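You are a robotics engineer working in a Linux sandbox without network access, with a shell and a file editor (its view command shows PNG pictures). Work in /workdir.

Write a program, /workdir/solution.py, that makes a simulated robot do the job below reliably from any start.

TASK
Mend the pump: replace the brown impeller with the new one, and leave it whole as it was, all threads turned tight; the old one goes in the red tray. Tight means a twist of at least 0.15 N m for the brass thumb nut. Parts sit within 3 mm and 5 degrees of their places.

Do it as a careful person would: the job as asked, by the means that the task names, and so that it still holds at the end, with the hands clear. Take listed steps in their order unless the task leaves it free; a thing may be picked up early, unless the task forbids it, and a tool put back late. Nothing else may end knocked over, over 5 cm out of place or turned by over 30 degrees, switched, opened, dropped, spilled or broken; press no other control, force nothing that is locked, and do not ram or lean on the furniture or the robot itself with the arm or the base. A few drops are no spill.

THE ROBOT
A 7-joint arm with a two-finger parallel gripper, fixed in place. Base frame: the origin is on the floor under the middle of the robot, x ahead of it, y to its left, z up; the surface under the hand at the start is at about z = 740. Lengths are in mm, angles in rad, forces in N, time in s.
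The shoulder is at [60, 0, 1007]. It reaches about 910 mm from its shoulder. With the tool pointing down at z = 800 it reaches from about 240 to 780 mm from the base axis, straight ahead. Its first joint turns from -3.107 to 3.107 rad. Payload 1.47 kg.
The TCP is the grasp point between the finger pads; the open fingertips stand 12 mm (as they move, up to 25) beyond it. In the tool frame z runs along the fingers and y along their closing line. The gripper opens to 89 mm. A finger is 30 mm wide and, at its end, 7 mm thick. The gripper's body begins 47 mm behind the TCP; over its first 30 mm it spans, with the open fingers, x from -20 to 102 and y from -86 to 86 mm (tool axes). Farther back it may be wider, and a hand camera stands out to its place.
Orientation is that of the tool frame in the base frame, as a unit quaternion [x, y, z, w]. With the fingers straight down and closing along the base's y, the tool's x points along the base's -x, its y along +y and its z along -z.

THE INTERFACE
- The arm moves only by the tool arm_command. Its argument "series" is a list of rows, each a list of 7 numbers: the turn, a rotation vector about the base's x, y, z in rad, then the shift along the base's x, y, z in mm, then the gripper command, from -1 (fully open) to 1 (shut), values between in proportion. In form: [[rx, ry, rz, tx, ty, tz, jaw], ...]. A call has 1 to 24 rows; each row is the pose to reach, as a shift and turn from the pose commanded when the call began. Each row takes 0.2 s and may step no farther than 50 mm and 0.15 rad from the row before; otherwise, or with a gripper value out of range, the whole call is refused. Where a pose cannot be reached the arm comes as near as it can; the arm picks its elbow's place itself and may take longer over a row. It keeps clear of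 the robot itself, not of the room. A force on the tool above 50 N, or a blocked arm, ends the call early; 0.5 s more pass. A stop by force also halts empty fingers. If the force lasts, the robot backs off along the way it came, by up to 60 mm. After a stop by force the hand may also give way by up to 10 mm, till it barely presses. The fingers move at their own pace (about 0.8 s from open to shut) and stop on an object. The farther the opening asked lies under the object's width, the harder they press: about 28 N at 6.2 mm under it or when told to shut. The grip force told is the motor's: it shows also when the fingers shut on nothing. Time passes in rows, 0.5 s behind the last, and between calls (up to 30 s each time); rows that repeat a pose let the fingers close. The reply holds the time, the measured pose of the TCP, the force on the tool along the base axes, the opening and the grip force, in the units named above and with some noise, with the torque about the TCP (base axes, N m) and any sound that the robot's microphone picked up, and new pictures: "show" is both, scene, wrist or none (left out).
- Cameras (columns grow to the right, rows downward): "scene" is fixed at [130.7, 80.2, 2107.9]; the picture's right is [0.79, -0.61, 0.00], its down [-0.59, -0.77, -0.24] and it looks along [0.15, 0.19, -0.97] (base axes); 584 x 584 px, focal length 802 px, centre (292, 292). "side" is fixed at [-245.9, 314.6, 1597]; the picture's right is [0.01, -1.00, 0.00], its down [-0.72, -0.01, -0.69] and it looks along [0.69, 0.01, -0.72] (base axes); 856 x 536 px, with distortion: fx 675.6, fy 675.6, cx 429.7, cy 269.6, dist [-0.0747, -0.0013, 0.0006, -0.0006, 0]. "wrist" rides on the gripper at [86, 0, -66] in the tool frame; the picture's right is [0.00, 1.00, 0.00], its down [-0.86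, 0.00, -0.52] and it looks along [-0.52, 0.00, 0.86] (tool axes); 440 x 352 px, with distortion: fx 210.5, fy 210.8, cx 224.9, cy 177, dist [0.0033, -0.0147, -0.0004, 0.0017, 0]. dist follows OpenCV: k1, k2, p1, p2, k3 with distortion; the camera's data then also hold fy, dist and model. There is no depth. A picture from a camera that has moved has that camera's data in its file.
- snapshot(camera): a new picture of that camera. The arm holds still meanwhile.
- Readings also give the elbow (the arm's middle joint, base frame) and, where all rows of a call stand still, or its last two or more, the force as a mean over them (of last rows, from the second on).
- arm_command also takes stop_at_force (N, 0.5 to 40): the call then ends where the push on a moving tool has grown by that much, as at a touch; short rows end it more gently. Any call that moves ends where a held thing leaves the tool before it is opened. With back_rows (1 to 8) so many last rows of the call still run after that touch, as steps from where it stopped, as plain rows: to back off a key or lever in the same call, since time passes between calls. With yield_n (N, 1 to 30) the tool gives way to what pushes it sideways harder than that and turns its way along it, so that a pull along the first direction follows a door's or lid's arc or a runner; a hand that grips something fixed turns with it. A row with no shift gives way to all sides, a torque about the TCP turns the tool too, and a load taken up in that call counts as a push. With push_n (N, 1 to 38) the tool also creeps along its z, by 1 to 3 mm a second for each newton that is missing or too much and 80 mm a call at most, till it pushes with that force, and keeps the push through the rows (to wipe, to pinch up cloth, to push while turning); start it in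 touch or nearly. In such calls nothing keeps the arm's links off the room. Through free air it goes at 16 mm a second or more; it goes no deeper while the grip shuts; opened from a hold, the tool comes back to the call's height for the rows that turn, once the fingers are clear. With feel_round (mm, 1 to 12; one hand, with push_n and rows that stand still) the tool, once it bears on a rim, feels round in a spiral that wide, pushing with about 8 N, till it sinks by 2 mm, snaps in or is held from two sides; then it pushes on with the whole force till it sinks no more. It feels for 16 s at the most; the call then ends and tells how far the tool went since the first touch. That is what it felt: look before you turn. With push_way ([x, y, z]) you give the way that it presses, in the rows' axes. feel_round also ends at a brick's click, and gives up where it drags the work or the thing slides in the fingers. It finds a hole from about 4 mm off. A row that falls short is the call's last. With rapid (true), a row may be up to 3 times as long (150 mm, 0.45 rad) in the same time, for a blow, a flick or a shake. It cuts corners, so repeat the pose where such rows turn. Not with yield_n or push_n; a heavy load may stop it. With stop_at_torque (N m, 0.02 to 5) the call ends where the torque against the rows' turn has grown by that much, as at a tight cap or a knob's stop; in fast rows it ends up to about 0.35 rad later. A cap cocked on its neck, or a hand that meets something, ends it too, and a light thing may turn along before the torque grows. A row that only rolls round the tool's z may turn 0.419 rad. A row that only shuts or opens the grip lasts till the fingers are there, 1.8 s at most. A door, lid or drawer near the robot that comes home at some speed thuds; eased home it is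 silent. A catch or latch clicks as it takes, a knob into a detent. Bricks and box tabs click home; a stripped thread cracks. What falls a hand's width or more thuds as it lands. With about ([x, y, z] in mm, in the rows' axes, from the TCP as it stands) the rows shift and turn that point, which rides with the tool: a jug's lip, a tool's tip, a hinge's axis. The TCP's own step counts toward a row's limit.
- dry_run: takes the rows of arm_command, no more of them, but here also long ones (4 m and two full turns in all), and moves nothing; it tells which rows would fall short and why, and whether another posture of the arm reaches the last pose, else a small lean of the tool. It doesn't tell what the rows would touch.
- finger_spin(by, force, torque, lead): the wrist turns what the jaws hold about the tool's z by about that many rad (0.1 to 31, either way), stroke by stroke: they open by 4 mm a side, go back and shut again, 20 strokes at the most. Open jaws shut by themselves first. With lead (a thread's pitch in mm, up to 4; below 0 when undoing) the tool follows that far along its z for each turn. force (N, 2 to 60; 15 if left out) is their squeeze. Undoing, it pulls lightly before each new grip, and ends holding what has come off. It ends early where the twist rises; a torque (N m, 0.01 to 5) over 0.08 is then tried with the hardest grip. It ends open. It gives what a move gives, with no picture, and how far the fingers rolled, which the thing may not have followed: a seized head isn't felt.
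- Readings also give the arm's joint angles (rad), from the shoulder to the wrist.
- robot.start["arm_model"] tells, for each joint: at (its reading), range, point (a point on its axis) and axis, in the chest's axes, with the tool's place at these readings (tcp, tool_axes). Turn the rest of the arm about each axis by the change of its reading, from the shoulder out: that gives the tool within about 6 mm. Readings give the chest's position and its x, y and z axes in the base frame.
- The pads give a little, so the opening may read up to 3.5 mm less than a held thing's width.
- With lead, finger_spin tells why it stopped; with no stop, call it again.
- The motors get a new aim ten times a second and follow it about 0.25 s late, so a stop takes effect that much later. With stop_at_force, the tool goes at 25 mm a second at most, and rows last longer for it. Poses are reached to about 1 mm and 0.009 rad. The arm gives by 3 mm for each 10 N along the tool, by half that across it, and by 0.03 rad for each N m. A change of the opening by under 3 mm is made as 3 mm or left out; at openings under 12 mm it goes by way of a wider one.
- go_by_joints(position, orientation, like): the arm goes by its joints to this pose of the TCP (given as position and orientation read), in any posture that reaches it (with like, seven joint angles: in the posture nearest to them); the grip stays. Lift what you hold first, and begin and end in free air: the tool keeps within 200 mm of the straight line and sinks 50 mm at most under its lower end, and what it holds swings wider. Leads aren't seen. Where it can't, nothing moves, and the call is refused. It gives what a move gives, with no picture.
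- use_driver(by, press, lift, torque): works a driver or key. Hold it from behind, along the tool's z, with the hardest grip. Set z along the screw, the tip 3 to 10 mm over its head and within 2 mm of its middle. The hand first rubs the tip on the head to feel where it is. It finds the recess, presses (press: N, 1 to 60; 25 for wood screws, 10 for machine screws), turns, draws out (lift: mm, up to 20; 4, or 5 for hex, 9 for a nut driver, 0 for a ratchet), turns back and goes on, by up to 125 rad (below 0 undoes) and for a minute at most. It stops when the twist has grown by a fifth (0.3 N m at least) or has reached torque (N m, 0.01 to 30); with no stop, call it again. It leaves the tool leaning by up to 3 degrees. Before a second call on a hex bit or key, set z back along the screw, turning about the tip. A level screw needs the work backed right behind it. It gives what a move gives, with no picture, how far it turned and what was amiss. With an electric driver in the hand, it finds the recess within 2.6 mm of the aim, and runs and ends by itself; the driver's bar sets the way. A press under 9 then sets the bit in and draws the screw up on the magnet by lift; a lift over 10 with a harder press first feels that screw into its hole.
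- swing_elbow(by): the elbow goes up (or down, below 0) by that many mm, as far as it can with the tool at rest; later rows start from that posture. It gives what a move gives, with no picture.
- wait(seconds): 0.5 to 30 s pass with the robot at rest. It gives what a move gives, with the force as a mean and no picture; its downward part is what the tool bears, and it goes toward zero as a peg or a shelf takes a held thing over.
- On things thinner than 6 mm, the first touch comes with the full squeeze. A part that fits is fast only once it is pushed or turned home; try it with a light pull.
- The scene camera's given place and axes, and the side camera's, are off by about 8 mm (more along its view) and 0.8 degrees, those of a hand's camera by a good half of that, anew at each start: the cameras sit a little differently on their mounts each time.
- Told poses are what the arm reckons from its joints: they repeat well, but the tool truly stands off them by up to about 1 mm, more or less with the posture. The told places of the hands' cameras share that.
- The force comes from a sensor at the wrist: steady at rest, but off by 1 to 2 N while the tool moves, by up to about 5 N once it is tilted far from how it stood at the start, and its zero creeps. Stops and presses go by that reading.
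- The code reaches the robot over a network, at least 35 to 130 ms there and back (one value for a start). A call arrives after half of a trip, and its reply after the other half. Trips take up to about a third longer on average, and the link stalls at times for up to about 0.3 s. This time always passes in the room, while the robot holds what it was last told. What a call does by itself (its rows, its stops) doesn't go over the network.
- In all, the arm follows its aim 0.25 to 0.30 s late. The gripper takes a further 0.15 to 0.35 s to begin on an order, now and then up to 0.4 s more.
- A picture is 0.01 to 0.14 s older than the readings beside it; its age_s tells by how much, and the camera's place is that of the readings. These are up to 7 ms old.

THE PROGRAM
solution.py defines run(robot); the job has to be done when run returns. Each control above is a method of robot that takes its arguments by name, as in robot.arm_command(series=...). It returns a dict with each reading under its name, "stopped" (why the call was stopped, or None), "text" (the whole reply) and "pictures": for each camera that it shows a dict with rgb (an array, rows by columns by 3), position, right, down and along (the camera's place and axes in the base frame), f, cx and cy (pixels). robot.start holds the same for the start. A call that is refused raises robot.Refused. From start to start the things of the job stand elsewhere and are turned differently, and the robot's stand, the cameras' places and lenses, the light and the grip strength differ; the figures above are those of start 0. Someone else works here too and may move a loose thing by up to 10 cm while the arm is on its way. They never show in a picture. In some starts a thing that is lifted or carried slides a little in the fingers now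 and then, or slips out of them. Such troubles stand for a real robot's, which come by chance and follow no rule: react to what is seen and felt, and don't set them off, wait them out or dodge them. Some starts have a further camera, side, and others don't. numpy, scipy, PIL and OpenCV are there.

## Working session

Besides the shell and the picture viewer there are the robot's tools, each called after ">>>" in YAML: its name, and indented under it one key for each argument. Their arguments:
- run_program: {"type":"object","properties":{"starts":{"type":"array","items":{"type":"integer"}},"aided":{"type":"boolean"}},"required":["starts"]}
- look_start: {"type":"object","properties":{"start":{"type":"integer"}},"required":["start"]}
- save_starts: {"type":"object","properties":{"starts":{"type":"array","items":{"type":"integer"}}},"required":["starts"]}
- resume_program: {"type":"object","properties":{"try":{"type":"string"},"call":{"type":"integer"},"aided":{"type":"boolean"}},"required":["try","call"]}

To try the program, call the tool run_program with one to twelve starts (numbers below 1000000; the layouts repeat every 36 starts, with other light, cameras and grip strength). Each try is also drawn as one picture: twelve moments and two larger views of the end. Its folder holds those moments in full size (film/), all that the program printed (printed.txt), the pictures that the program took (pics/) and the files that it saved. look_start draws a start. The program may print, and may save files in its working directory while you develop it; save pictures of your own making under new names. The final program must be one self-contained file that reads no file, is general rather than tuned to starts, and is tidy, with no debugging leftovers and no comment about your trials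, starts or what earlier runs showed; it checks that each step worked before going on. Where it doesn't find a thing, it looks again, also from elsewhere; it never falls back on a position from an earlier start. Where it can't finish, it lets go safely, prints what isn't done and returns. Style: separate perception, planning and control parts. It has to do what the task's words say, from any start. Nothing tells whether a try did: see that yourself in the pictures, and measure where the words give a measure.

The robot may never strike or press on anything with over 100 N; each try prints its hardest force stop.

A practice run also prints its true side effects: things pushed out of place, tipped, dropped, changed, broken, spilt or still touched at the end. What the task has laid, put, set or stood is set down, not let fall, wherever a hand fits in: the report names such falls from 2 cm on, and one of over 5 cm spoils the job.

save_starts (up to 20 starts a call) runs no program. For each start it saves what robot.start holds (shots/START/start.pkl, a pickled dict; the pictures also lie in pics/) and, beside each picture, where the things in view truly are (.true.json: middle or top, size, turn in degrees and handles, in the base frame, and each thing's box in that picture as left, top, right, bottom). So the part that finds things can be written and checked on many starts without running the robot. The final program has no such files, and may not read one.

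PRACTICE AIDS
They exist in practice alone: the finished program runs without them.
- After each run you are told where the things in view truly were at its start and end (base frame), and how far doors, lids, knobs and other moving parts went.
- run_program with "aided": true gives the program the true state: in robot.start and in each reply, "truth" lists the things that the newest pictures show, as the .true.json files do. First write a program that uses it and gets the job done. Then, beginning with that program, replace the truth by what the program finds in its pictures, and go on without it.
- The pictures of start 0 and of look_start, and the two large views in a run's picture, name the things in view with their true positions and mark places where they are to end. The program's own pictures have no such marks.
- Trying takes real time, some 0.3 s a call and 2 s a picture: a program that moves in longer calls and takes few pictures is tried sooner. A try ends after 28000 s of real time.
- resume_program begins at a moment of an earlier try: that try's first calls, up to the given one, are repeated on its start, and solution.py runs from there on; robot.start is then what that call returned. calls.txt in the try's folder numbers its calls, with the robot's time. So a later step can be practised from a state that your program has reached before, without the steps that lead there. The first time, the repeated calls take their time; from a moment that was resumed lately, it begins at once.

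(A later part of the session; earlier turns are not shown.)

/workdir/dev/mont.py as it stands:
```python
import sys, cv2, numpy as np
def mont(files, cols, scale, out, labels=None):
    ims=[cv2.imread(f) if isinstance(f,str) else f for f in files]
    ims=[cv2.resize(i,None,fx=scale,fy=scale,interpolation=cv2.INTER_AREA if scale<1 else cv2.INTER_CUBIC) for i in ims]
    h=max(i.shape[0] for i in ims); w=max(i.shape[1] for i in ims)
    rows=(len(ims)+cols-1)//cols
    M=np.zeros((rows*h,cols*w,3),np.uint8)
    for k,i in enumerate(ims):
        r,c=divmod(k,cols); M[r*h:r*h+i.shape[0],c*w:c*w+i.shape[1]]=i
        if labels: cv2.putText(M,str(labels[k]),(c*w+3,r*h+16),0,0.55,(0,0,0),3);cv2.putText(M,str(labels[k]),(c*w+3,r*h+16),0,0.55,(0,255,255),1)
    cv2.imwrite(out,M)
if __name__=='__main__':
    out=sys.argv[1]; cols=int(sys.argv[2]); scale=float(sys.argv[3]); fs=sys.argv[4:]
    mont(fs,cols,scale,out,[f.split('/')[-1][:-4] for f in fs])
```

View /workdir/dev/v/a.png

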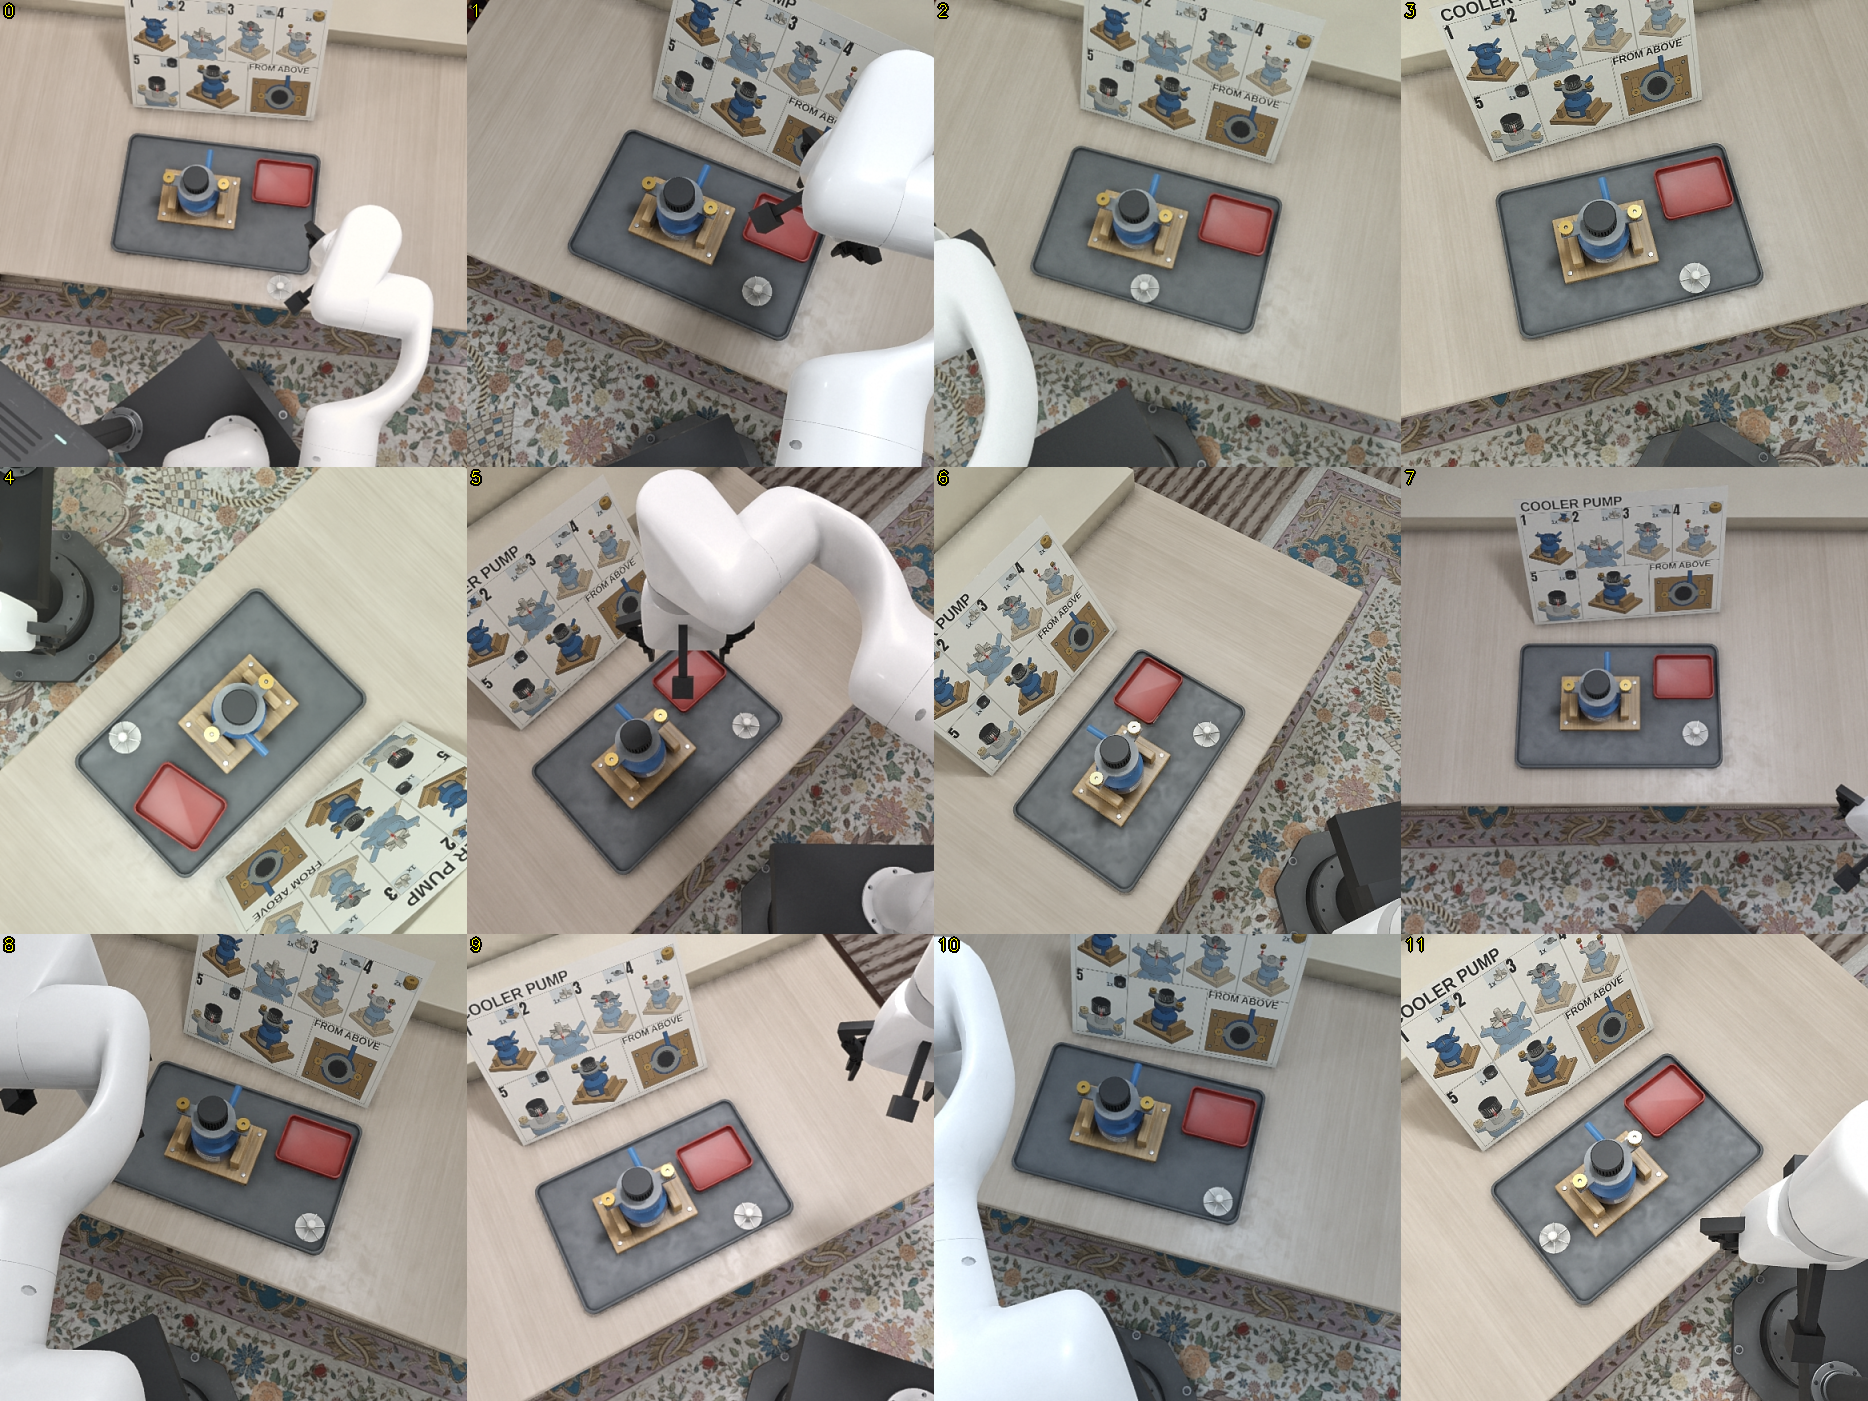

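View /workdir/dev/v/c.png

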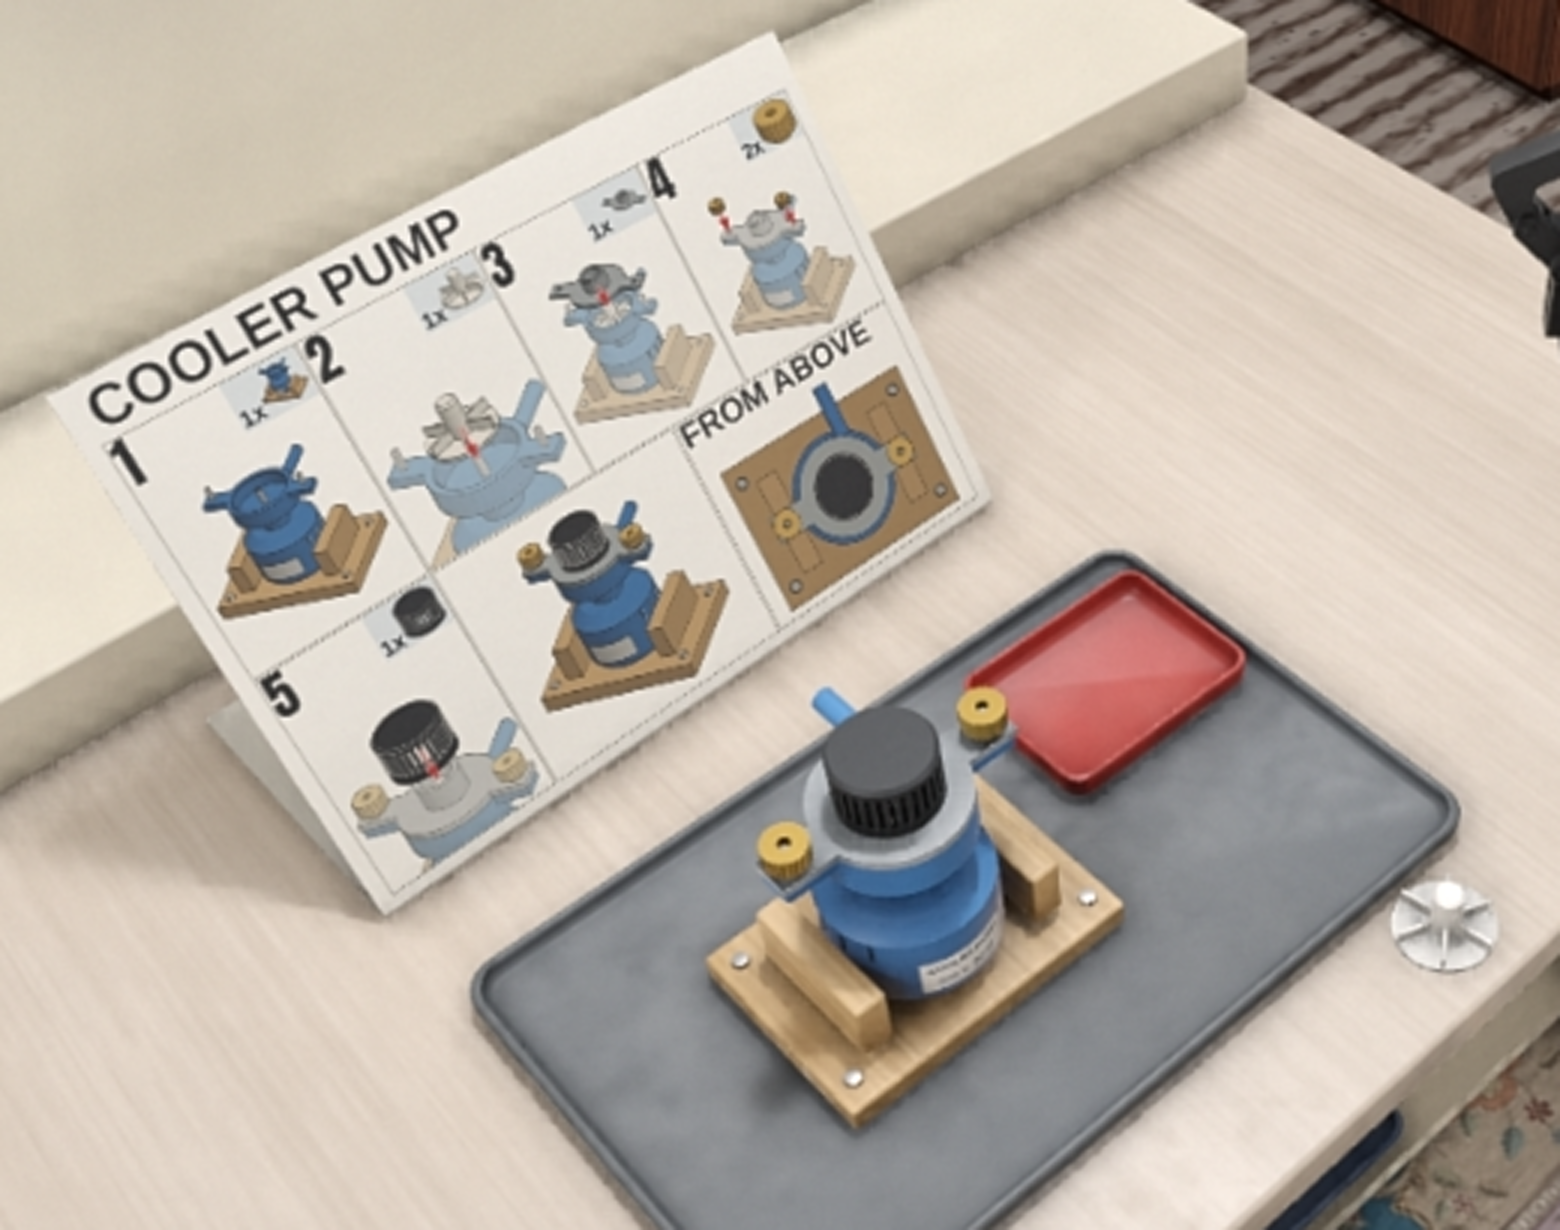

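```bash
cd /workdir; python3 - <<'E'
import pickle, json, numpy as np
from scipy.spatial.transform import Rotation as R
np.set_printoptions(precision=2,suppress=True,linewidth=200)
for s in range(40):
    st=pickle.load(open(f'shots/{s}/start.pkl','rb'))
    t=json.load(open(f'shots/{s}/pics/000_scene.true.json'))['things']
    sh=np.array(st['arm_model']['point'][0])+st['chest position']
    w=st['pictures']['wrist']; Rt=R.from_quat(st['orientation']).as_matrix()
    d={}
    for x in t: d.setdefault(x['name'],[]).append(np.array(x.get('centre',x.get('top'))))
    f=lambda p: round(float(np.hypot(*(p-sh)[:2])))
    print(s, sh, 'nuts',[f(p) for p in d['brass thumb nut']],'cov',f(d['grey pump cover'][0]),'tray',f(d['pump scrap'][0]),'imp',f(d['new impeller'][0]),'cam',Rt.T@(w['position']-st['position']),Rt.T@w['along'],w['f'],w['cx'],w['cy'],w['rgb'].shape[:2],st['pictures']['scene']['position'],st['pictures']['scene']['f'],st['pictures']['scene']['rgb'].shape[:2], np.array(st['joint angles']))
E
```

```text
0 [  60.2    0.  1007.1] nuts [550, 520] cov 532 tray 573 imp 345 cam [ 86.   -0.8 -67.1] [-0.52  0.    0.86] 210.5 224.9 177.0 (352, 440) [ 130.7   80.2 2107.9] 802.3 (584, 584) [ 1.22 -0.6  -0.57  2.07 -0.31  1.59 -2.41]
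1 [  60.     0.  1006.8] nuts [620, 565] cov 590 tray 583 imp 456 cam [ 85.9   -0.14 -67.  ] [-0.52 -0.    0.86] 210.5 224.9 177.0 (352, 440) [ 129.   257.5 1717.8] 670.0 (584, 584) [ 0.94  0.07  0.    1.59  0.    1.48 -2.2 ]
2 [  60.2   -0.2 1007.1] nuts [550, 520] cov 532 tray 573 imp 418 cam [ 86.07  -0.2  -67.17] [-0.52 -0.    0.86] 210.5 224.9 177.0 (352, 440) [ 220.9  175.9 1751.7] 669.1 (584, 584) [ 1.49 -0.3   0.01  1.81  0.    1.63 -1.63]
3 [  60.     0.  1006.8] nuts [596, 569] cov 581 tray 624 imp 460 cam [ 85.9  -0.3 -66.7] [-0.51 -0.    0.86] 210.5 224.9 177.0 (352, 440) [ 145.8  297.6 1784.6] 740.6 (584, 584) [ 1.81 -0.26  0.01  1.77  0.    1.63 -1.31]
4 [  59.9    0.  1007. ] nuts [661, 628] cov 642 tray 656 imp 508 cam [ 86.2   -0.53 -67.  ] [-0.52  0.    0.86] 210.5 224.9 177.0 (352, 440) [ 422.2  552.5 1761.7] 751.6 (584, 584) [ 0.89 -0.36  0.    2.14  0.    1.36 -2.25]
5 [  60.     0.1 1006.8] nuts [550, 520] cov 532 tray 573 imp 422 cam [ 86.23   0.16 -66.83] [-0.52  0.    0.86] 210.5 224.9 177.0 (352, 440) [  67.1  351.7 1710.5] 626.8 (584, 584) [ 0.85  0.05  0.    1.61  0.    1.48 -2.29]
6 [  60.2   -0.1 1006.9] nuts [681, 640] cov 659 tray 675 imp 524 cam [ 85.9   -0.44 -67.1 ] [-0.52 -0.    0.86] 210.5 224.9 177.0 (352, 440) [  14.9  574.6 1735.5] 641.3 (584, 584) [ 1.82 -0.36  0.01  2.04  0.    1.46 -1.32]
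7 [  60.    -0.1 1007.1] nuts [705, 656] cov 679 tray 682 imp 555 cam [ 86.9  -0.4 -67.1] [-0.52 -0.    0.86] 210.5 224.9 177.0 (352, 440) [  67.6  308.1 2085.6] 802.3 (584, 584) [ 1.22 -0.61 -0.58  2.09 -0.32  1.58 -2.42]
8 [  60.1    0.  1006.9] nuts [582, 564] cov 570 tray 628 imp 487 cam [ 86.16  -0.67 -67.07] [-0.52 -0.    0.86] 210.5 224.9 177.0 (352, 440) [ 264.1   73.6 1701.6] 655.5 (584, 584) [ 1.11 -0.06  0.01  1.66  0.    1.54 -2.01]
9 [  60.     0.1 1006.9] nuts [637, 593] cov 612 tray 596 imp 463 cam [ 86.5   0.8 -67.1] [-0.52  0.    0.86] 210.5 224.9 177.0 (352, 440) [  34.3  379.9 1745.3] 667.3 (584, 584) [ 0.58 -0.03  0.01  1.54  0.    1.64 -2.56]
10 [  60.     0.  1007.1] nuts [596, 569] cov 581 tray 624 imp 467 cam [ 86.3    0.33 -67.2 ] [-0.52 -0.    0.86] 210.5 224.9 177.0 (352, 440) [ 238.5  144.9 1695.9] 654.9 (584, 584) [ 1.16  0.13  0.18  1.4  -0.02  1.61 -1.8 ]
11 [  60.     0.1 1007. ] nuts [620, 565] cov 590 tray 583 imp 662 cam [ 85.7   0.4 -66.9] [-0.52  0.    0.86] 210.5 224.9 177.0 (352, 440) [ -59.7  498.3 1683.9] 661.1 (584, 584) [ 1.6  -0.35  0.    1.89  0.    1.6  -1.54]
12 [  60.1   -0.2 1006.8] nuts [681, 640] cov 659 tray 675 imp 507 cam [ 87.1   0.  -67.3] [-0.52  0.    0.86] 210.5 224.9 177.0 (352, 440) [ 116.9  482.4 1748.4] 616.1 (584, 584) [ 0.86  0.06  0.01  1.61  0.    1.47 -2.27]
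13 [  59.9    0.  1007. ] nuts [644, 618] cov 629 tray 674 imp 544 cam [ 86.9  -0.5 -67.1] [-0.52 -0.    0.86] 210.5 224.9 177.0 (352, 440) [ 193.5  400.3 1776.3] 802.3 (584, 584) [ 1.41 -0.79 -0.74  1.96 -0.52  1.79 -2.43]
14 [  60.1   -0.1 1006.9] nuts [708, 676] cov 690 tray 723 imp 615 cam [ 86.8   -0.53 -66.8 ] [-0.52 -0.    0.86] 210.5 224.9 177.0 (352, 440) [ 120.6  279.3 2091.2] 802.3 (584, 584) [ 1.16 -0.62 -0.5   2.05 -0.28  1.65 -2.42]
15 [  59.9   -0.1 1007. ] nuts [692, 668] cov 678 tray 724 imp 611 cam [ 87.   -0.4 -67.3] [-0.52 -0.    0.86] 210.5 224.9 177.0 (352, 440) [ 224.9  488.7 1747. ] 667.9 (584, 584) [ 1.28 -0.63 -0.7   2.2  -0.39  1.46 -2.41]
16 [  60.     0.1 1007. ] nuts [643, 618] cov 629 tray 673 imp 507 cam [ 86.6    0.46 -67.2 ] [-0.52  0.    0.86] 210.5 224.9 177.0 (352, 440) [  77.3  325.6 1710. ] 763.9 (584, 584) [ 1.46 -0.7  -0.78  1.89 -0.48  1.77 -2.43]
17 [  60.     0.  1007.1] nuts [644, 618] cov 629 tray 674 imp 574 cam [ 87.1    0.23 -67.2 ] [-0.52  0.    0.86] 210.5 224.9 177.0 (352, 440) [ 464.1  219.4 1691.4] 683.1 (584, 584) [ 0.98  0.11  0.    1.42  0.    1.62 -2.16]
18 [  60.     0.2 1007. ] nuts [661, 610] cov 634 tray 633 imp 504 cam [ 87.04   0.45 -66.83] [-0.52  0.    0.85] 210.5 224.9 177.0 (352, 440) [ 207.   314.7 1757.4] 647.9 (584, 584) [ 0.65 -0.13  0.    1.64  0.    1.63 -2.49]
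19 [  60.    0. 1007.] nuts [596, 569] cov 581 tray 624 imp 531 cam [ 86.9  -0.5 -67.2] [-0.52  0.    0.86] 210.5 224.9 177.0 (352, 440) [ 285.5  424.9 1760.6] 694.2 (584, 584) [ 1.08 -0.67 -0.52  2.2  -0.31  1.55 -2.48]
20 [  60.    -0.2 1006.9] nuts [692, 668] cov 678 tray 724 imp 627 cam [ 86.9  -0.5 -67.2] [-0.52 -0.    0.86] 210.5 224.9 177.0 (352, 440) [ 123.2  413.8 1749. ] 732.0 (584, 584) [ 1.7  -0.31  0.01  2.11  0.    1.34 -1.44]
21 [  60.     0.1 1007.1] nuts [637, 593] cov 612 tray 625 imp 523 cam [ 86.5   0.7 -67.3] [-0.52  0.    0.86] 210.5 224.9 177.0 (352, 440) [  -4.2  496.8 1692.4] 698.2 (584, 584) [ 0.75  0.04  0.03  1.71 -0.    1.4  -2.36]
22 [  59.9    0.  1006.9] nuts [637, 593] cov 612 tray 625 imp 490 cam [ 85.8   0.  -66.9] [-0.52 -0.    0.86] 210.5 224.9 177.0 (352, 440) [ 230.6  248.8 1713.5] 637.1 (584, 584) [ 1.32 -0.16  0.01  1.78  0.    1.53 -1.81]
23 [  59.9    0.  1007.1] nuts [630, 614] cov 620 tray 679 imp 525 cam [ 86.3   0.5 -66.9] [-0.52  0.    0.86] 210.5 224.9 177.0 (352, 440) [ 256.1  170.5 1703.5] 657.7 (584, 584) [ 1.48 -0.    0.01  1.53  0.    1.61 -1.66]
24 [  60.    -0.1 1007.1] nuts [679, 664] cov 669 tray 728 imp 587 cam [ 86.3   0.3 -66.7] [-0.52 -0.    0.86] 210.5 224.9 177.0 (352, 440) [ 350.6  392.5 1745.4] 676.9 (584, 584) [ 1.19  0.07  0.01  1.64  0.    1.43 -1.94]
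25 [  60.    -0.1 1007. ] nuts [550, 520] cov 532 tray 573 imp 459 cam [ 86.1   1.  -67.1] [-0.52 -0.    0.86] 210.5 224.9 177.0 (352, 440) [ 378.4  136.9 1703.7] 726.9 (584, 584) [ 1.22 -0.16  0.01  1.79  0.    1.51 -1.91]
26 [  60.1    0.1 1007.2] nuts [707, 676] cov 690 tray 723 imp 594 cam [ 86.24   0.53 -66.93] [-0.52  0.    0.86] 210.5 224.9 177.0 (352, 440) [ 114.1  434.5 1684.1] 655.6 (584, 584) [ 0.97 -0.29 -0.36  2.   -0.1   1.41 -2.51]
27 [  60.     0.1 1007. ] nuts [643, 618] cov 629 tray 673 imp 438 cam [ 85.87  -0.3  -67.27] [-0.52  0.    0.86] 210.5 224.9 177.0 (352, 440) [ 150.4  273.7 2121.4] 802.3 (584, 584) [ 1.03 -0.44  0.01  2.14  0.    1.44 -2.1 ]
28 [  60.2    0.1 1007.1] nuts [592, 545] cov 567 tray 576 imp 435 cam [ 86.5    0.77 -66.9 ] [-0.52 -0.    0.86] 210.5 224.9 177.0 (352, 440) [ 253.3  270.9 1738. ] 635.1 (584, 584) [ 1.63 -0.25  0.01  1.93  0.    1.46 -1.5 ]
29 [  60.    -0.2 1007. ] nuts [637, 593] cov 612 tray 626 imp 628 cam [ 85.8   -0.46 -66.9 ] [-0.51  0.    0.86] 210.5 224.9 177.0 (352, 440) [ 123.   394.9 1707.3] 668.3 (584, 584) [ 0.92 -0.1   0.01  1.7   0.    1.55 -2.22]
30 [  59.7   -0.1 1006.9] nuts [708, 677] cov 690 tray 723 imp 690 cam [ 86.3   0.9 -67. ] [-0.52 -0.    0.85] 210.5 224.9 177.0 (352, 440) [ 160.9  561.9 1724.3] 607.1 (584, 584) [ 0.93  0.1   0.    1.44  0.    1.6  -2.21]
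31 [  60.    -0.1 1006.9] nuts [637, 593] cov 612 tray 625 imp 467 cam [ 86.    0.3 -66.9] [-0.52 -0.    0.86] 210.5 224.9 177.0 (352, 440) [-116.8  476.1 2041.7] 802.3 (584, 584) [ 1.07 -0.17  0.01  1.81  0.    1.5  -2.06]
32 [  60.     0.  1007.1] nuts [679, 664] cov 669 tray 622 imp 558 cam [ 85.8   0.  -66.9] [-0.52 -0.    0.86] 210.5 224.9 177.0 (352, 440) [ 517.8  100.4 1756.5] 748.6 (584, 584) [ 1.23 -0.85 -0.79  2.23 -0.56  1.58 -2.51]
33 [  60.1   -0.2 1007. ] nuts [596, 570] cov 581 tray 624 imp 522 cam [ 85.8  -0.3 -66.9] [-0.52  0.    0.85] 210.5 224.9 177.0 (352, 440) [ 373.2  172.4 1705.7] 672.3 (584, 584) [ 1.03 -0.12  0.03  1.64  0.    1.62 -2.08]
34 [  60.     0.  1007.1] nuts [570, 531] cov 548 tray 573 imp 475 cam [ 86.4   -0.67 -67.1 ] [-0.52  0.    0.85] 210.5 224.9 177.0 (352, 440) [ 177.   270.5 1744. ] 735.1 (584, 584) [ 1.44 -0.36 -0.83  1.95 -0.27  1.44 -2.47]
35 [  60.1    0.1 1006.9] nuts [630, 613] cov 620 tray 679 imp 576 cam [ 86.8   0.2 -66.7] [-0.52  0.    0.86] 210.5 224.9 177.0 (352, 440) [ 417.2  127.9 1718.3] 688.4 (584, 584) [ 1.17 -0.62 -0.45  1.96 -0.26  1.75 -2.4 ]
36 [  59.9    0.  1007.1] nuts [550, 520] cov 532 tray 573 imp 345 cam [ 85.7   -0.11 -67.  ] [-0.52  0.    0.86] 210.5 224.9 177.0 (352, 440) [  47.2  348.9 1756.1] 555.7 (584, 584) [ 0.89  0.06  0.    1.58  0.    1.5  -2.25]
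37 [  59.9    0.  1007. ] nuts [620, 565] cov 590 tray 583 imp 456 cam [ 86.4  -0.7 -66.9] [-0.52  0.    0.86] 210.5 224.9 177.0 (352, 440) [ 271.4  427.8 1753.1] 696.8 (584, 584) [ 1.68 -0.14  0.02  1.84  0.    1.44 -1.45]
38 [  60.     0.  1006.8] nuts [550, 520] cov 532 tray 573 imp 417 cam [ 86.3  -0.9 -67.3] [-0.52  0.    0.86] 210.5 224.9 177.0 (352, 440) [  98.2  419.3 1752. ] 726.7 (584, 584) [ 0.89 -0.45 -0.16  1.98 -0.07  1.61 -2.4 ]
39 [  60.2    0.1 1006.9] nuts [596, 569] cov 581 tray 624 imp 460 cam [ 85.97  -0.53 -67.37] [-0.52  0.    0.86] 210.5 224.9 177.0 (352, 440) [ 251.9  304.8 1746. ] 579.0 (584, 584) [ 0.74 -0.23 -0.03  1.99 -0.01  1.38 -2.43]
```

>>> look_start:
  start: 32

```text
clock: 0.0
position: [391.4, 16.8, 1051.9]
orientation: [0.0, 1.0, 0.0, 0.0]
ft_force: [0.1, 0.1, 0.1]
wrist_torque: [-0.02, 0.01, 0.0]
finger_gap: 88.9
finger_force: 0.1
joint angles: [1.232, -0.848, -0.792, 2.227, -0.564, 1.585, -2.508]
elbow: [30.1, -196.9, 1228.9]
chest position: [-0.0, 0.0, 1007.1]
chest axes: [[1.0, 0.0, 0.0], [0.0, 1.0, 0.0], [0.0, 0.0, 1.0]]
pictures: runs/003_start32/pics/000_scene.png, runs/003_start32/pics/000_wrist.png, runs/003_start32/pics/000_side.png
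```

```bash
cd /workdir; cat > dev/lib0.py <<'E'
import numpy as np, pickle, os, time
from scipy.spatial.transform import Rotation as Rot
np.set_printoptions(precision=2, suppress=True, linewidth=200)

def down(phi, tilt=0.0):
    """tool x (camera side) at azimuth phi; tilt>0 leans the fingers toward tool x"""
    x=np.array([np.cos(phi),np.sin(phi),0]); z=np.array([0,0,-1.]); y=np.cross(z,x)
    return np.column_stack([x,y,z])@Rot.from_rotvec([0,tilt,0]).as_matrix()

class A:
    def __init__(s,robot):
        s.r=robot; s.jaw=-1.0; s.log=[]; s.take(robot.start,'start'); s.cp=s.p.copy(); s.cR=s.R.copy()
        if robot.start['finger_force']>3: s.jaw=1.0
        else: s.jaw=s.jaw_for(robot.start['finger_gap'])
    def jaw_for(s,gap): return float(np.clip(1-2*gap/89.0,-1,1))
    def take(s,o,tag=''):
        s.o=o; s.p=np.array(o['position'],float); s.R=Rot.from_quat(o['orientation']).as_matrix()
        s.log.append((tag,o)); return o
    def say(s,tag):
        o=s.o
        print(f"{tag}: t={o['clock']:.1f} p={s.p} phi={np.degrees(np.arctan2(s.R[1,0],s.R[0,0])):.1f} z={s.R[:2,2]*1000} F={o['ft_force']} T={o['wrist_torque']} gap={o['finger_gap']} ff={o['finger_force']} q={o['joint angles']} stop={o['stopped']}")
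        extra=[l for l in o['text'].split('\n') if not l.startswith(('clock','position','orientation','ft_force','wrist_torque','finger_','joint','elbow','chest'))]
        if extra: print('     ',' | '.join(extra)[:600])
    def sync(s): s.cp=s.p.copy(); s.cR=s.R.copy()
    def go(s,p=None,R=None,gap=None,step=40,astep=0.14,hold=0,tag='go',**kw):
        p=s.cp if p is None else np.array(p,float); R=s.cR if R is None else R
        if gap is not None: s.jaw=s.jaw_for(gap)
        while True:
            d=p-s.cp; w=Rot.from_matrix(R@s.cR.T).as_rotvec()
            n=int(max(1,np.ceil(np.linalg.norm(d)/step),np.ceil(np.linalg.norm(w)/astep)))
            m=min(n,24-hold)
            rows=[[*(w*k/n),*(d*k/n),s.jaw] for k in range(1,m+1)]
            if m==n: rows+=[rows[-1]]*hold
            rows=[[float(x) for x in r] for r in rows]
            o=s.take(s.r.arm_command(series=rows,**kw),tag)
            s.cp=s.cp+d*m/n; s.cR=Rot.from_rotvec(w*m/n).as_matrix()@s.cR
            if o['stopped'] or 'push_n' in kw or 'yield_n' in kw: s.sync(); break
            if m==n: break
        s.say(tag); return o
    def snap(s,cam='wrist',tag='snap'):
        return s.take(s.r.snapshot(camera=cam),tag)
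    def call(s,name,**kw):
        o=s.take(getattr(s.r,name)(**kw),name); s.say(name); return o
    def save(s,name='log.pkl'): pickle.dump(s.log,open(name,'wb'))
def things(o):
    t=o.get('truth') or []
    if isinstance(t,dict): t=t.get('things',t)
    d={}
    for x in t: d.setdefault(x['name'],[]).append(np.array(x.get('centre',x.get('top')),float))
    return d
D=np.radians
E
cat > dev/e1.py <<'E'
def run(robot):
    a=A(robot); print(os.getcwd(), os.path.exists('/workdir/dev')); print(robot.start['truth']); print([m for m in dir(robot) if not m.startswith('_')])
    T=things(robot.start); c=T['grey pump cover'][0]
    a.go([c[0],c[1],1000],down(D(140)))
    a.snap()
    for phi in (135,45,-45,-100):
        a.go([c[0],c[1],950],down(D(phi))); a.snap()
    a.go([c[0],c[1],950],down(D(45)))
    for n in T['brass thumb nut']:
        a.go([n[0],n[1],935],down(D(45))); a.snap()
    a.go([c[0],c[1],1000],gap=0,hold=5); a.snap(); a.snap('side')
    a.go(gap=31,hold=4); a.snap(); a.snap('side')
    n=T['new impeller'][0]
    a.go([n[0],n[1],1000],down(D(45)),gap=89)
    a.go([n[0],n[1],810]); a.snap()
    a.go([n[0],n[1],780]); a.snap()
    a.go([n[0],n[1],1000])
    a.save()
E
cat dev/lib0.py dev/e1.py > solution.py
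```

```text
(no output)
```

>>> run_program:
  starts: [5]
  aided: true

```text
start 5: the program crashed; ended at 2 s after 2 calls; force stops 0; side effects: none; picture: runs/004_start5/film.png
truly, at the start (base frame, mm): grey pump cover middle [322.0, 463.0, 878.0], turned -45.0 degrees; new impeller middle [390.0, 263.0, 761.0], turned 144.0 degrees; brass thumb nut middle [282.0, 503.0, 878.0], turned -45.0 degrees; brass thumb nut middle [361.0, 424.0, 878.0], turned -45.0 degrees; black strainer middle [322.0, 463.0, 887.0], turned -45.0 degrees; pump scrap top [491.0, 378.0, 750.0], turned -45.0 degrees; blue cooler pump middle [328.0, 470.0, 814.0], turned -45.0 degrees; grey tray middle [350.0, 435.0, 747.0], turned -45.0 degrees; red tray middle [491.0, 378.0, 755.0], turned -45.0 degrees; pump leaflet middle [596.0, 641.0, 873.0], turned -43.0 degrees
truly, at the end (base frame, mm): grey pump cover middle [322.0, 463.0, 878.0], turned -45.0 degrees; new impeller middle [390.0, 263.0, 761.0], turned 144.0 degrees; brass thumb nut middle [282.0, 503.0, 878.0], turned -45.0 degrees; brass thumb nut middle [361.0, 424.0, 878.0], turned -45.0 degrees; black strainer middle [322.0, 463.0, 887.0], turned -45.0 degrees; pump scrap top [491.0, 378.0, 750.0], turned -45.0 degrees; blue cooler pump middle [328.0, 470.0, 814.0], turned -45.0 degrees; grey tray middle [350.0, 435.0, 747.0], turned -45.0 degrees; red tray middle [491.0, 378.0, 755.0], turned -45.0 degrees; pump leaflet middle [596.0, 641.0, 873.0], turned -43.0 degrees
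/workdir/runs/004_start5 True
[{'name': 'grey pump cover', 'centre': [322.0, 463.0, 878.0], 'size': [134.0, 78.0, 24.0], 'yaw': -45.0, 'tilt': 0, 'foot_top_z': [866.0, 890.0]}, {'name': 'new impeller', 'centre': [390.0, 263.0, 761.0], 'size': [54.0, 54.0, 31.0], 'yaw': 144.0, 'tilt': 0, 'foot_top_z': [746.0, 777.0]}, {'name': 'brass thumb nut', 'centre': [282.0, 503.0, 878.0], 'size': [23.0, 23.0, 15.0], 'yaw': -45.0, 'tilt': 0, 'foot_top_z': [871.0, 886.0]}, {'name': 'brass thumb nut', 'centre': [361.0, 424.0, 878.0], 'size': [23.0, 23.0, 15.0], 'yaw': -45.0, 'tilt': 0, 'foot_top_z': [871.0, 886.0]}, {'name': 'black strainer', 'centre': [322.0, 463.0, 887.0], 'size': [52.0, 52.0, 32.0], 'yaw': -45.0, 'tilt': 0, 'foot_top_z': [871.0, 903.0]}, {'name': 'pump scrap', 'top': [491.0, 378.0, 750.0], 'size': [124.0, 94.0], 'yaw': -45.0}, {'name': 'blue cooler pump', 'centre': [328.0, 470.0, 814.0], 'size': [170.0, 138.0, 136.0], 'yaw': -45.0, 'tilt': 0, 'foot_top_z': [746.0, 882.0]}, {'name': 'grey tray', 'centre': [350.0, 435.0, 747.0], 'size': [440.0, 280.0, 14.0], 'yaw': -45.0, 'tilt': 0, 'foot_top_z': [740.0, 754.0]}, {'name': 'red tray', 'centre': [491.0, 378.0, 755.0], 'size': [130.0, 100.0, 18.0], 'yaw': -45.0, 'tilt': 0, 'foot_top_z': [746.0, 764.0]}, {'name': 'pump leaflet', 'centre': [596.0, 641.0, 873.0], 'size': [420.0, 193.0, 265.0], 'yaw': -43.0, 'tilt': 0, 'foot_top_z': [740.0, 1005.0]}]
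['Refused', 'start']
go: t=1.7 p=[321.4 462.7 999.6] phi=140.0 z=[0. 0.] F=[-0.4, -0.4, -0.1] T=[0.05, -0.04, 0.01] gap=88.7 ff=0.0 q=[0.983, 0.19, 0.082, 1.712, -0.016, 1.239, -1.375] stop=None
Traceback (most recent call last):
  File "solution.py", line 56, in run
    a.snap()
    ~~~~~~^^
  File "solution.py", line 41, in snap
    return s.take(s.r.snapshot(camera=cam),tag)
           ~~~~~~^^^^^^^^^^^^^^^^^^^^^^^^^^^^^^
  File "solution.py", line 17, in take
    s.o=o; s.p=np.array(o['position'],float); s.R=Rot.from_quat(o['orientation']).as_matrix()
                        ~^^^^^^^^^^^^
KeyError: 'position'
```

```bash
cd /workdir; python3 - <<'E'
s=open('dev/lib0.py').read()
s=s.replace("return s.take(s.r.snapshot(camera=cam),tag)","o=s.r.snapshot(camera=cam); o={**s.o,**o}; s.log.append((tag,o)); return o")
open('dev/lib0.py','w').write(s)
E
sed -i 's/print(os.getcwd().*$/print(robot.snapshot(camera="wrist")["text"])/' dev/e1.py
cat dev/lib0.py dev/e1.py > solution.py
```

```text
(no output)
```

>>> run_program:
  starts: [5]
  aided: true

```text
start 5: the program ran to its end; ended at 28 s after 28 calls; force stops 0; side effects: none; picture: runs/005_start5/film.png
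truly, at the start (base frame, mm): grey pump cover middle [322.0, 463.0, 878.0], turned -45.0 degrees; new impeller middle [390.0, 263.0, 761.0], turned 144.0 degrees; brass thumb nut middle [282.0, 503.0, 878.0], turned -45.0 degrees; brass thumb nut middle [361.0, 424.0, 878.0], turned -45.0 degrees; black strainer middle [322.0, 463.0, 887.0], turned -45.0 degrees; pump scrap top [491.0, 378.0, 750.0], turned -45.0 degrees; blue cooler pump middle [328.0, 470.0, 814.0], turned -45.0 degrees; grey tray middle [350.0, 435.0, 747.0], turned -45.0 degrees; red tray middle [491.0, 378.0, 755.0], turned -45.0 degrees; pump leaflet middle [596.0, 641.0, 873.0], turned -43.0 degrees
truly, at the end (base frame, mm): grey pump cover middle [322.0, 463.0, 878.0], turned -45.0 degrees; new impeller middle [390.0, 263.0, 761.0], turned 144.0 degrees; brass thumb nut middle [282.0, 503.0, 878.0], turned -45.0 degrees; brass thumb nut middle [361.0, 424.0, 878.0], turned -45.0 degrees; black strainer middle [322.0, 463.0, 887.0], turned -45.0 degrees; pump scrap top [491.0, 378.0, 750.0], turned -45.0 degrees; red tray middle [491.0, 378.0, 755.0], turned -45.0 degrees; blue cooler pump middle [328.0, 470.0, 814.0], turned -45.0 degrees; grey tray middle [350.0, 435.0, 747.0], turned -45.0 degrees
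 1.88] F=[-0.2, 0.1, 0.0] T=[-0.01, -0.02, 0.0] gap=88.7 ff=0.0 q=[0.983, 0.19, 0.082, 1.714, -0.017, 1.237, -1.375] stop=None
go: t=2.7 p=[322.4 463.2 950.1] phi=135.0 z=[-0.77 -1.85] F=[0.0, 0.0, 0.2] T=[0.0, 0.0, 0.0] gap=88.7 ff=0.0 q=[0.981, 0.223, 0.082, 1.812, -0.021, 1.108, -1.286] stop=None
go: t=5.7 p=[322.1 463.1 949.8] phi=45.2 z=[-2.93 -3.38] F=[-0.1, 0.1, 0.1] T=[-0.03, -0.02, -0.01] gap=88.7 ff=0.0 q=[1.077, 0.223, -0.024, 1.812, 0.009, 1.11, 0.26] stop=None
go: t=8.7 p=[321.4 463.  949.6] phi=-44.9 z=[ 3.7  -1.53] F=[-0.1, 0.2, -0.1] T=[-0.03, 0.0, -0.01] gap=88.7 ff=0.0 q=[1.244, 0.223, -0.204, 1.819, 0.047, 1.105, 1.808] stop=None
go: t=10.7 p=[322.3 462.9 949.8] phi=-100.0 z=[-1.78 -4.1 ] F=[-0.1, 0.2, 0.1] T=[-0.03, -0.01, -0.01] gap=88.7 ff=0.0 q=[1.304, 0.23, -0.274, 1.812, 0.07, 1.112, 2.751] stop=None
go: t=15.2 p=[322.  462.7 949.9] phi=45.0 z=[ 3.38 -2.93] F=[0.0, -0.3, 0.0] T=[0.04, -0.01, 0.0] gap=88.7 ff=0.1 q=[1.11, 0.22, -0.058, 1.817, 0.01, 1.105, 0.264] stop=None
go: t=16.2 p=[282.5 503.2 935.3] phi=45.0 z=[ 4.46 -0.32] F=[0.9, 0.3, 0.2] T=[-0.02, 0.11, -0.01] gap=88.7 ff=0.0 q=[1.169, 0.291, -0.016, 1.761, 0.0, 1.087, 0.37] stop=None
go: t=17.4 p=[360.6 423.2 934.6] phi=45.0 z=[-1.53  3.69] F=[-0.2, -0.1, -0.1] T=[0.01, -0.01, 0.0] gap=88.7 ff=0.0 q=[1.025, 0.19, -0.077, 1.902, 0.019, 1.045, 0.152] stop=None
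go: t=19.7 p=[321.5 462.9 999.6] phi=45.1 z=[1.85 0.77] F=[0.0, -0.1, -0.2] T=[0.0, 0.0, -0.01] gap=0.0 ff=21.3 q=[1.08, 0.188, -0.024, 1.717, 0.005, 1.236, 0.267] stop=None
      mean force: [-0.14, 0.0, -0.05]
go: t=21.9 p=[321.5 462.9 999.6] phi=45.1 z=[1.85 0.77] F=[-0.1, 0.0, -0.2] T=[0.0, -0.01, -0.01] gap=30.7 ff=0.1 q=[1.08, 0.188, -0.024, 1.717, 0.005, 1.236, 0.267] stop=None
      mean force: [-0.1, 0.04, -0.12]
go: t=23.8 p=[389.6 262.9 999.5] phi=45.2 z=[0.31 4.46] F=[0.1, 0.2, -0.2] T=[-0.03, 0.01, 0.0] gap=88.4 ff=0.0 q=[0.944, -0.188, -0.253, 2.143, -0.049, 1.178, -0.075] stop=None
go: t=25.4 p=[390.5 262.4 810.2] phi=45.0 z=[1.85 0.77] F=[-0.3, 0.2, 0.4] T=[-0.03, -0.05, 0.0] gap=88.4 ff=0.0 q=[0.906, 0.115, -0.232, 2.416, 0.044, 0.611, -0.147] stop=None
go: t=26.2 p=[390.2 262.4 780.1] phi=45.0 z=[3.69 1.53] F=[0.6, 0.1, 0.1] T=[-0.02, 0.09, 0.0] gap=88.4 ff=0.1 q=[0.894, 0.195, -0.215, 2.428, 0.08, 0.522, -0.173] stop=None
go: t=28.0 p=[ 390.   262.7 1000.2] phi=45.2 z=[5.54 2.31] F=[0.2, -0.1, 0.0] T=[0.01, 0.02, -0.01] gap=88.4 ff=0.0 q=[0.953, -0.192, -0.26, 2.143, -0.054, 1.178, -0.072] stop=None
```

```bash
cd /workdir; ls runs/005_start5 runs/005_start5/pics; head -c 900 runs/005_start5/printed.txt; python3 dev/mont.py dev/v/a.png 3 1.5 $(ls runs/005_start5/pics/*wrist.png | tail -11 | head -9)
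```

```text
runs/005_start5:
calls.txt
film
film.png
log.pkl
pics
printed.txt
solution.py

runs/005_start5/pics:
000_scene.json
000_scene.png
000_side.json
000_side.png
000_wrist.json
000_wrist.png
001_wrist.json
001_wrist.png
003_wrist.json
003_wrist.png
005_wrist.json
005_wrist.png
008_wrist.json
008_wrist.png
010_wrist.json
010_wrist.png
013_wrist.json
013_wrist.png
017_wrist.json
017_wrist.png
019_wrist.json
019_wrist.png
021_wrist.json
021_wrist.png
022_side.json
022_side.png
025_wrist.json
025_wrist.png
026_side.json
026_side.png
029_wrist.json
029_wrist.png
031_wrist.json
031_wrist.png
taken
go: t=1.6 p=[321.2 463.1 999.7] phi=140.0 z=[0.68 1.88] F=[-0.2, 0.1, 0.0] T=[-0.01, -0.02, 0.0] gap=88.7 ff=0.0 q=[0.983, 0.19, 0.082, 1.714, -0.017, 1.237, -1.375] stop=None
go: t=2.7 p=[322.4 463.2 950.1] phi=135.0 z=[-0.77 -1.85] F=[0.0, 0.0, 0.2] T=[0.0, 0.0, 0.0] gap=88.7 ff=0.0 q=[0.981, 0.223, 0.082, 1.812, -0.021, 1.108, -1.286] stop=None
go: t=5.7 p=[322.1 463.1 949.8] phi=45.2 z=[-2.93 -3.38] F=[-0.1, 0.1, 0.1] T=[-0.03, -0.02, -0.01] gap=88.7 ff=0.0 q=[1.077, 0.223, -0.024, 1.812, 0.009, 1.11, 0.26] stop=None
go: t=8.7 p=[321.4 463.  949.6] phi=-44.9 z=[ 3.7  -1.53] F=[-0.1, 0.2, -0.1] T=[-0.03, 0.0, -0.01] gap=88.7 ff=0.0 q=[1.244, 0.223, -0.204, 1.819, 0.047, 1.105, 1.808] stop=None
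go: t=10.7 p=[322.3 462.9 949.8] phi=-100.0 z=[-1.78 -4.1 ] F=[-0.1, 0.2, 0.1] T=[-0.03, -0.01, -0.01] gap=88.7 ff=0.0 q=[1.304, 0.23, -0.274, 1.812, 0.07, 1.112, 2.751] stop=None
go: t=15
```

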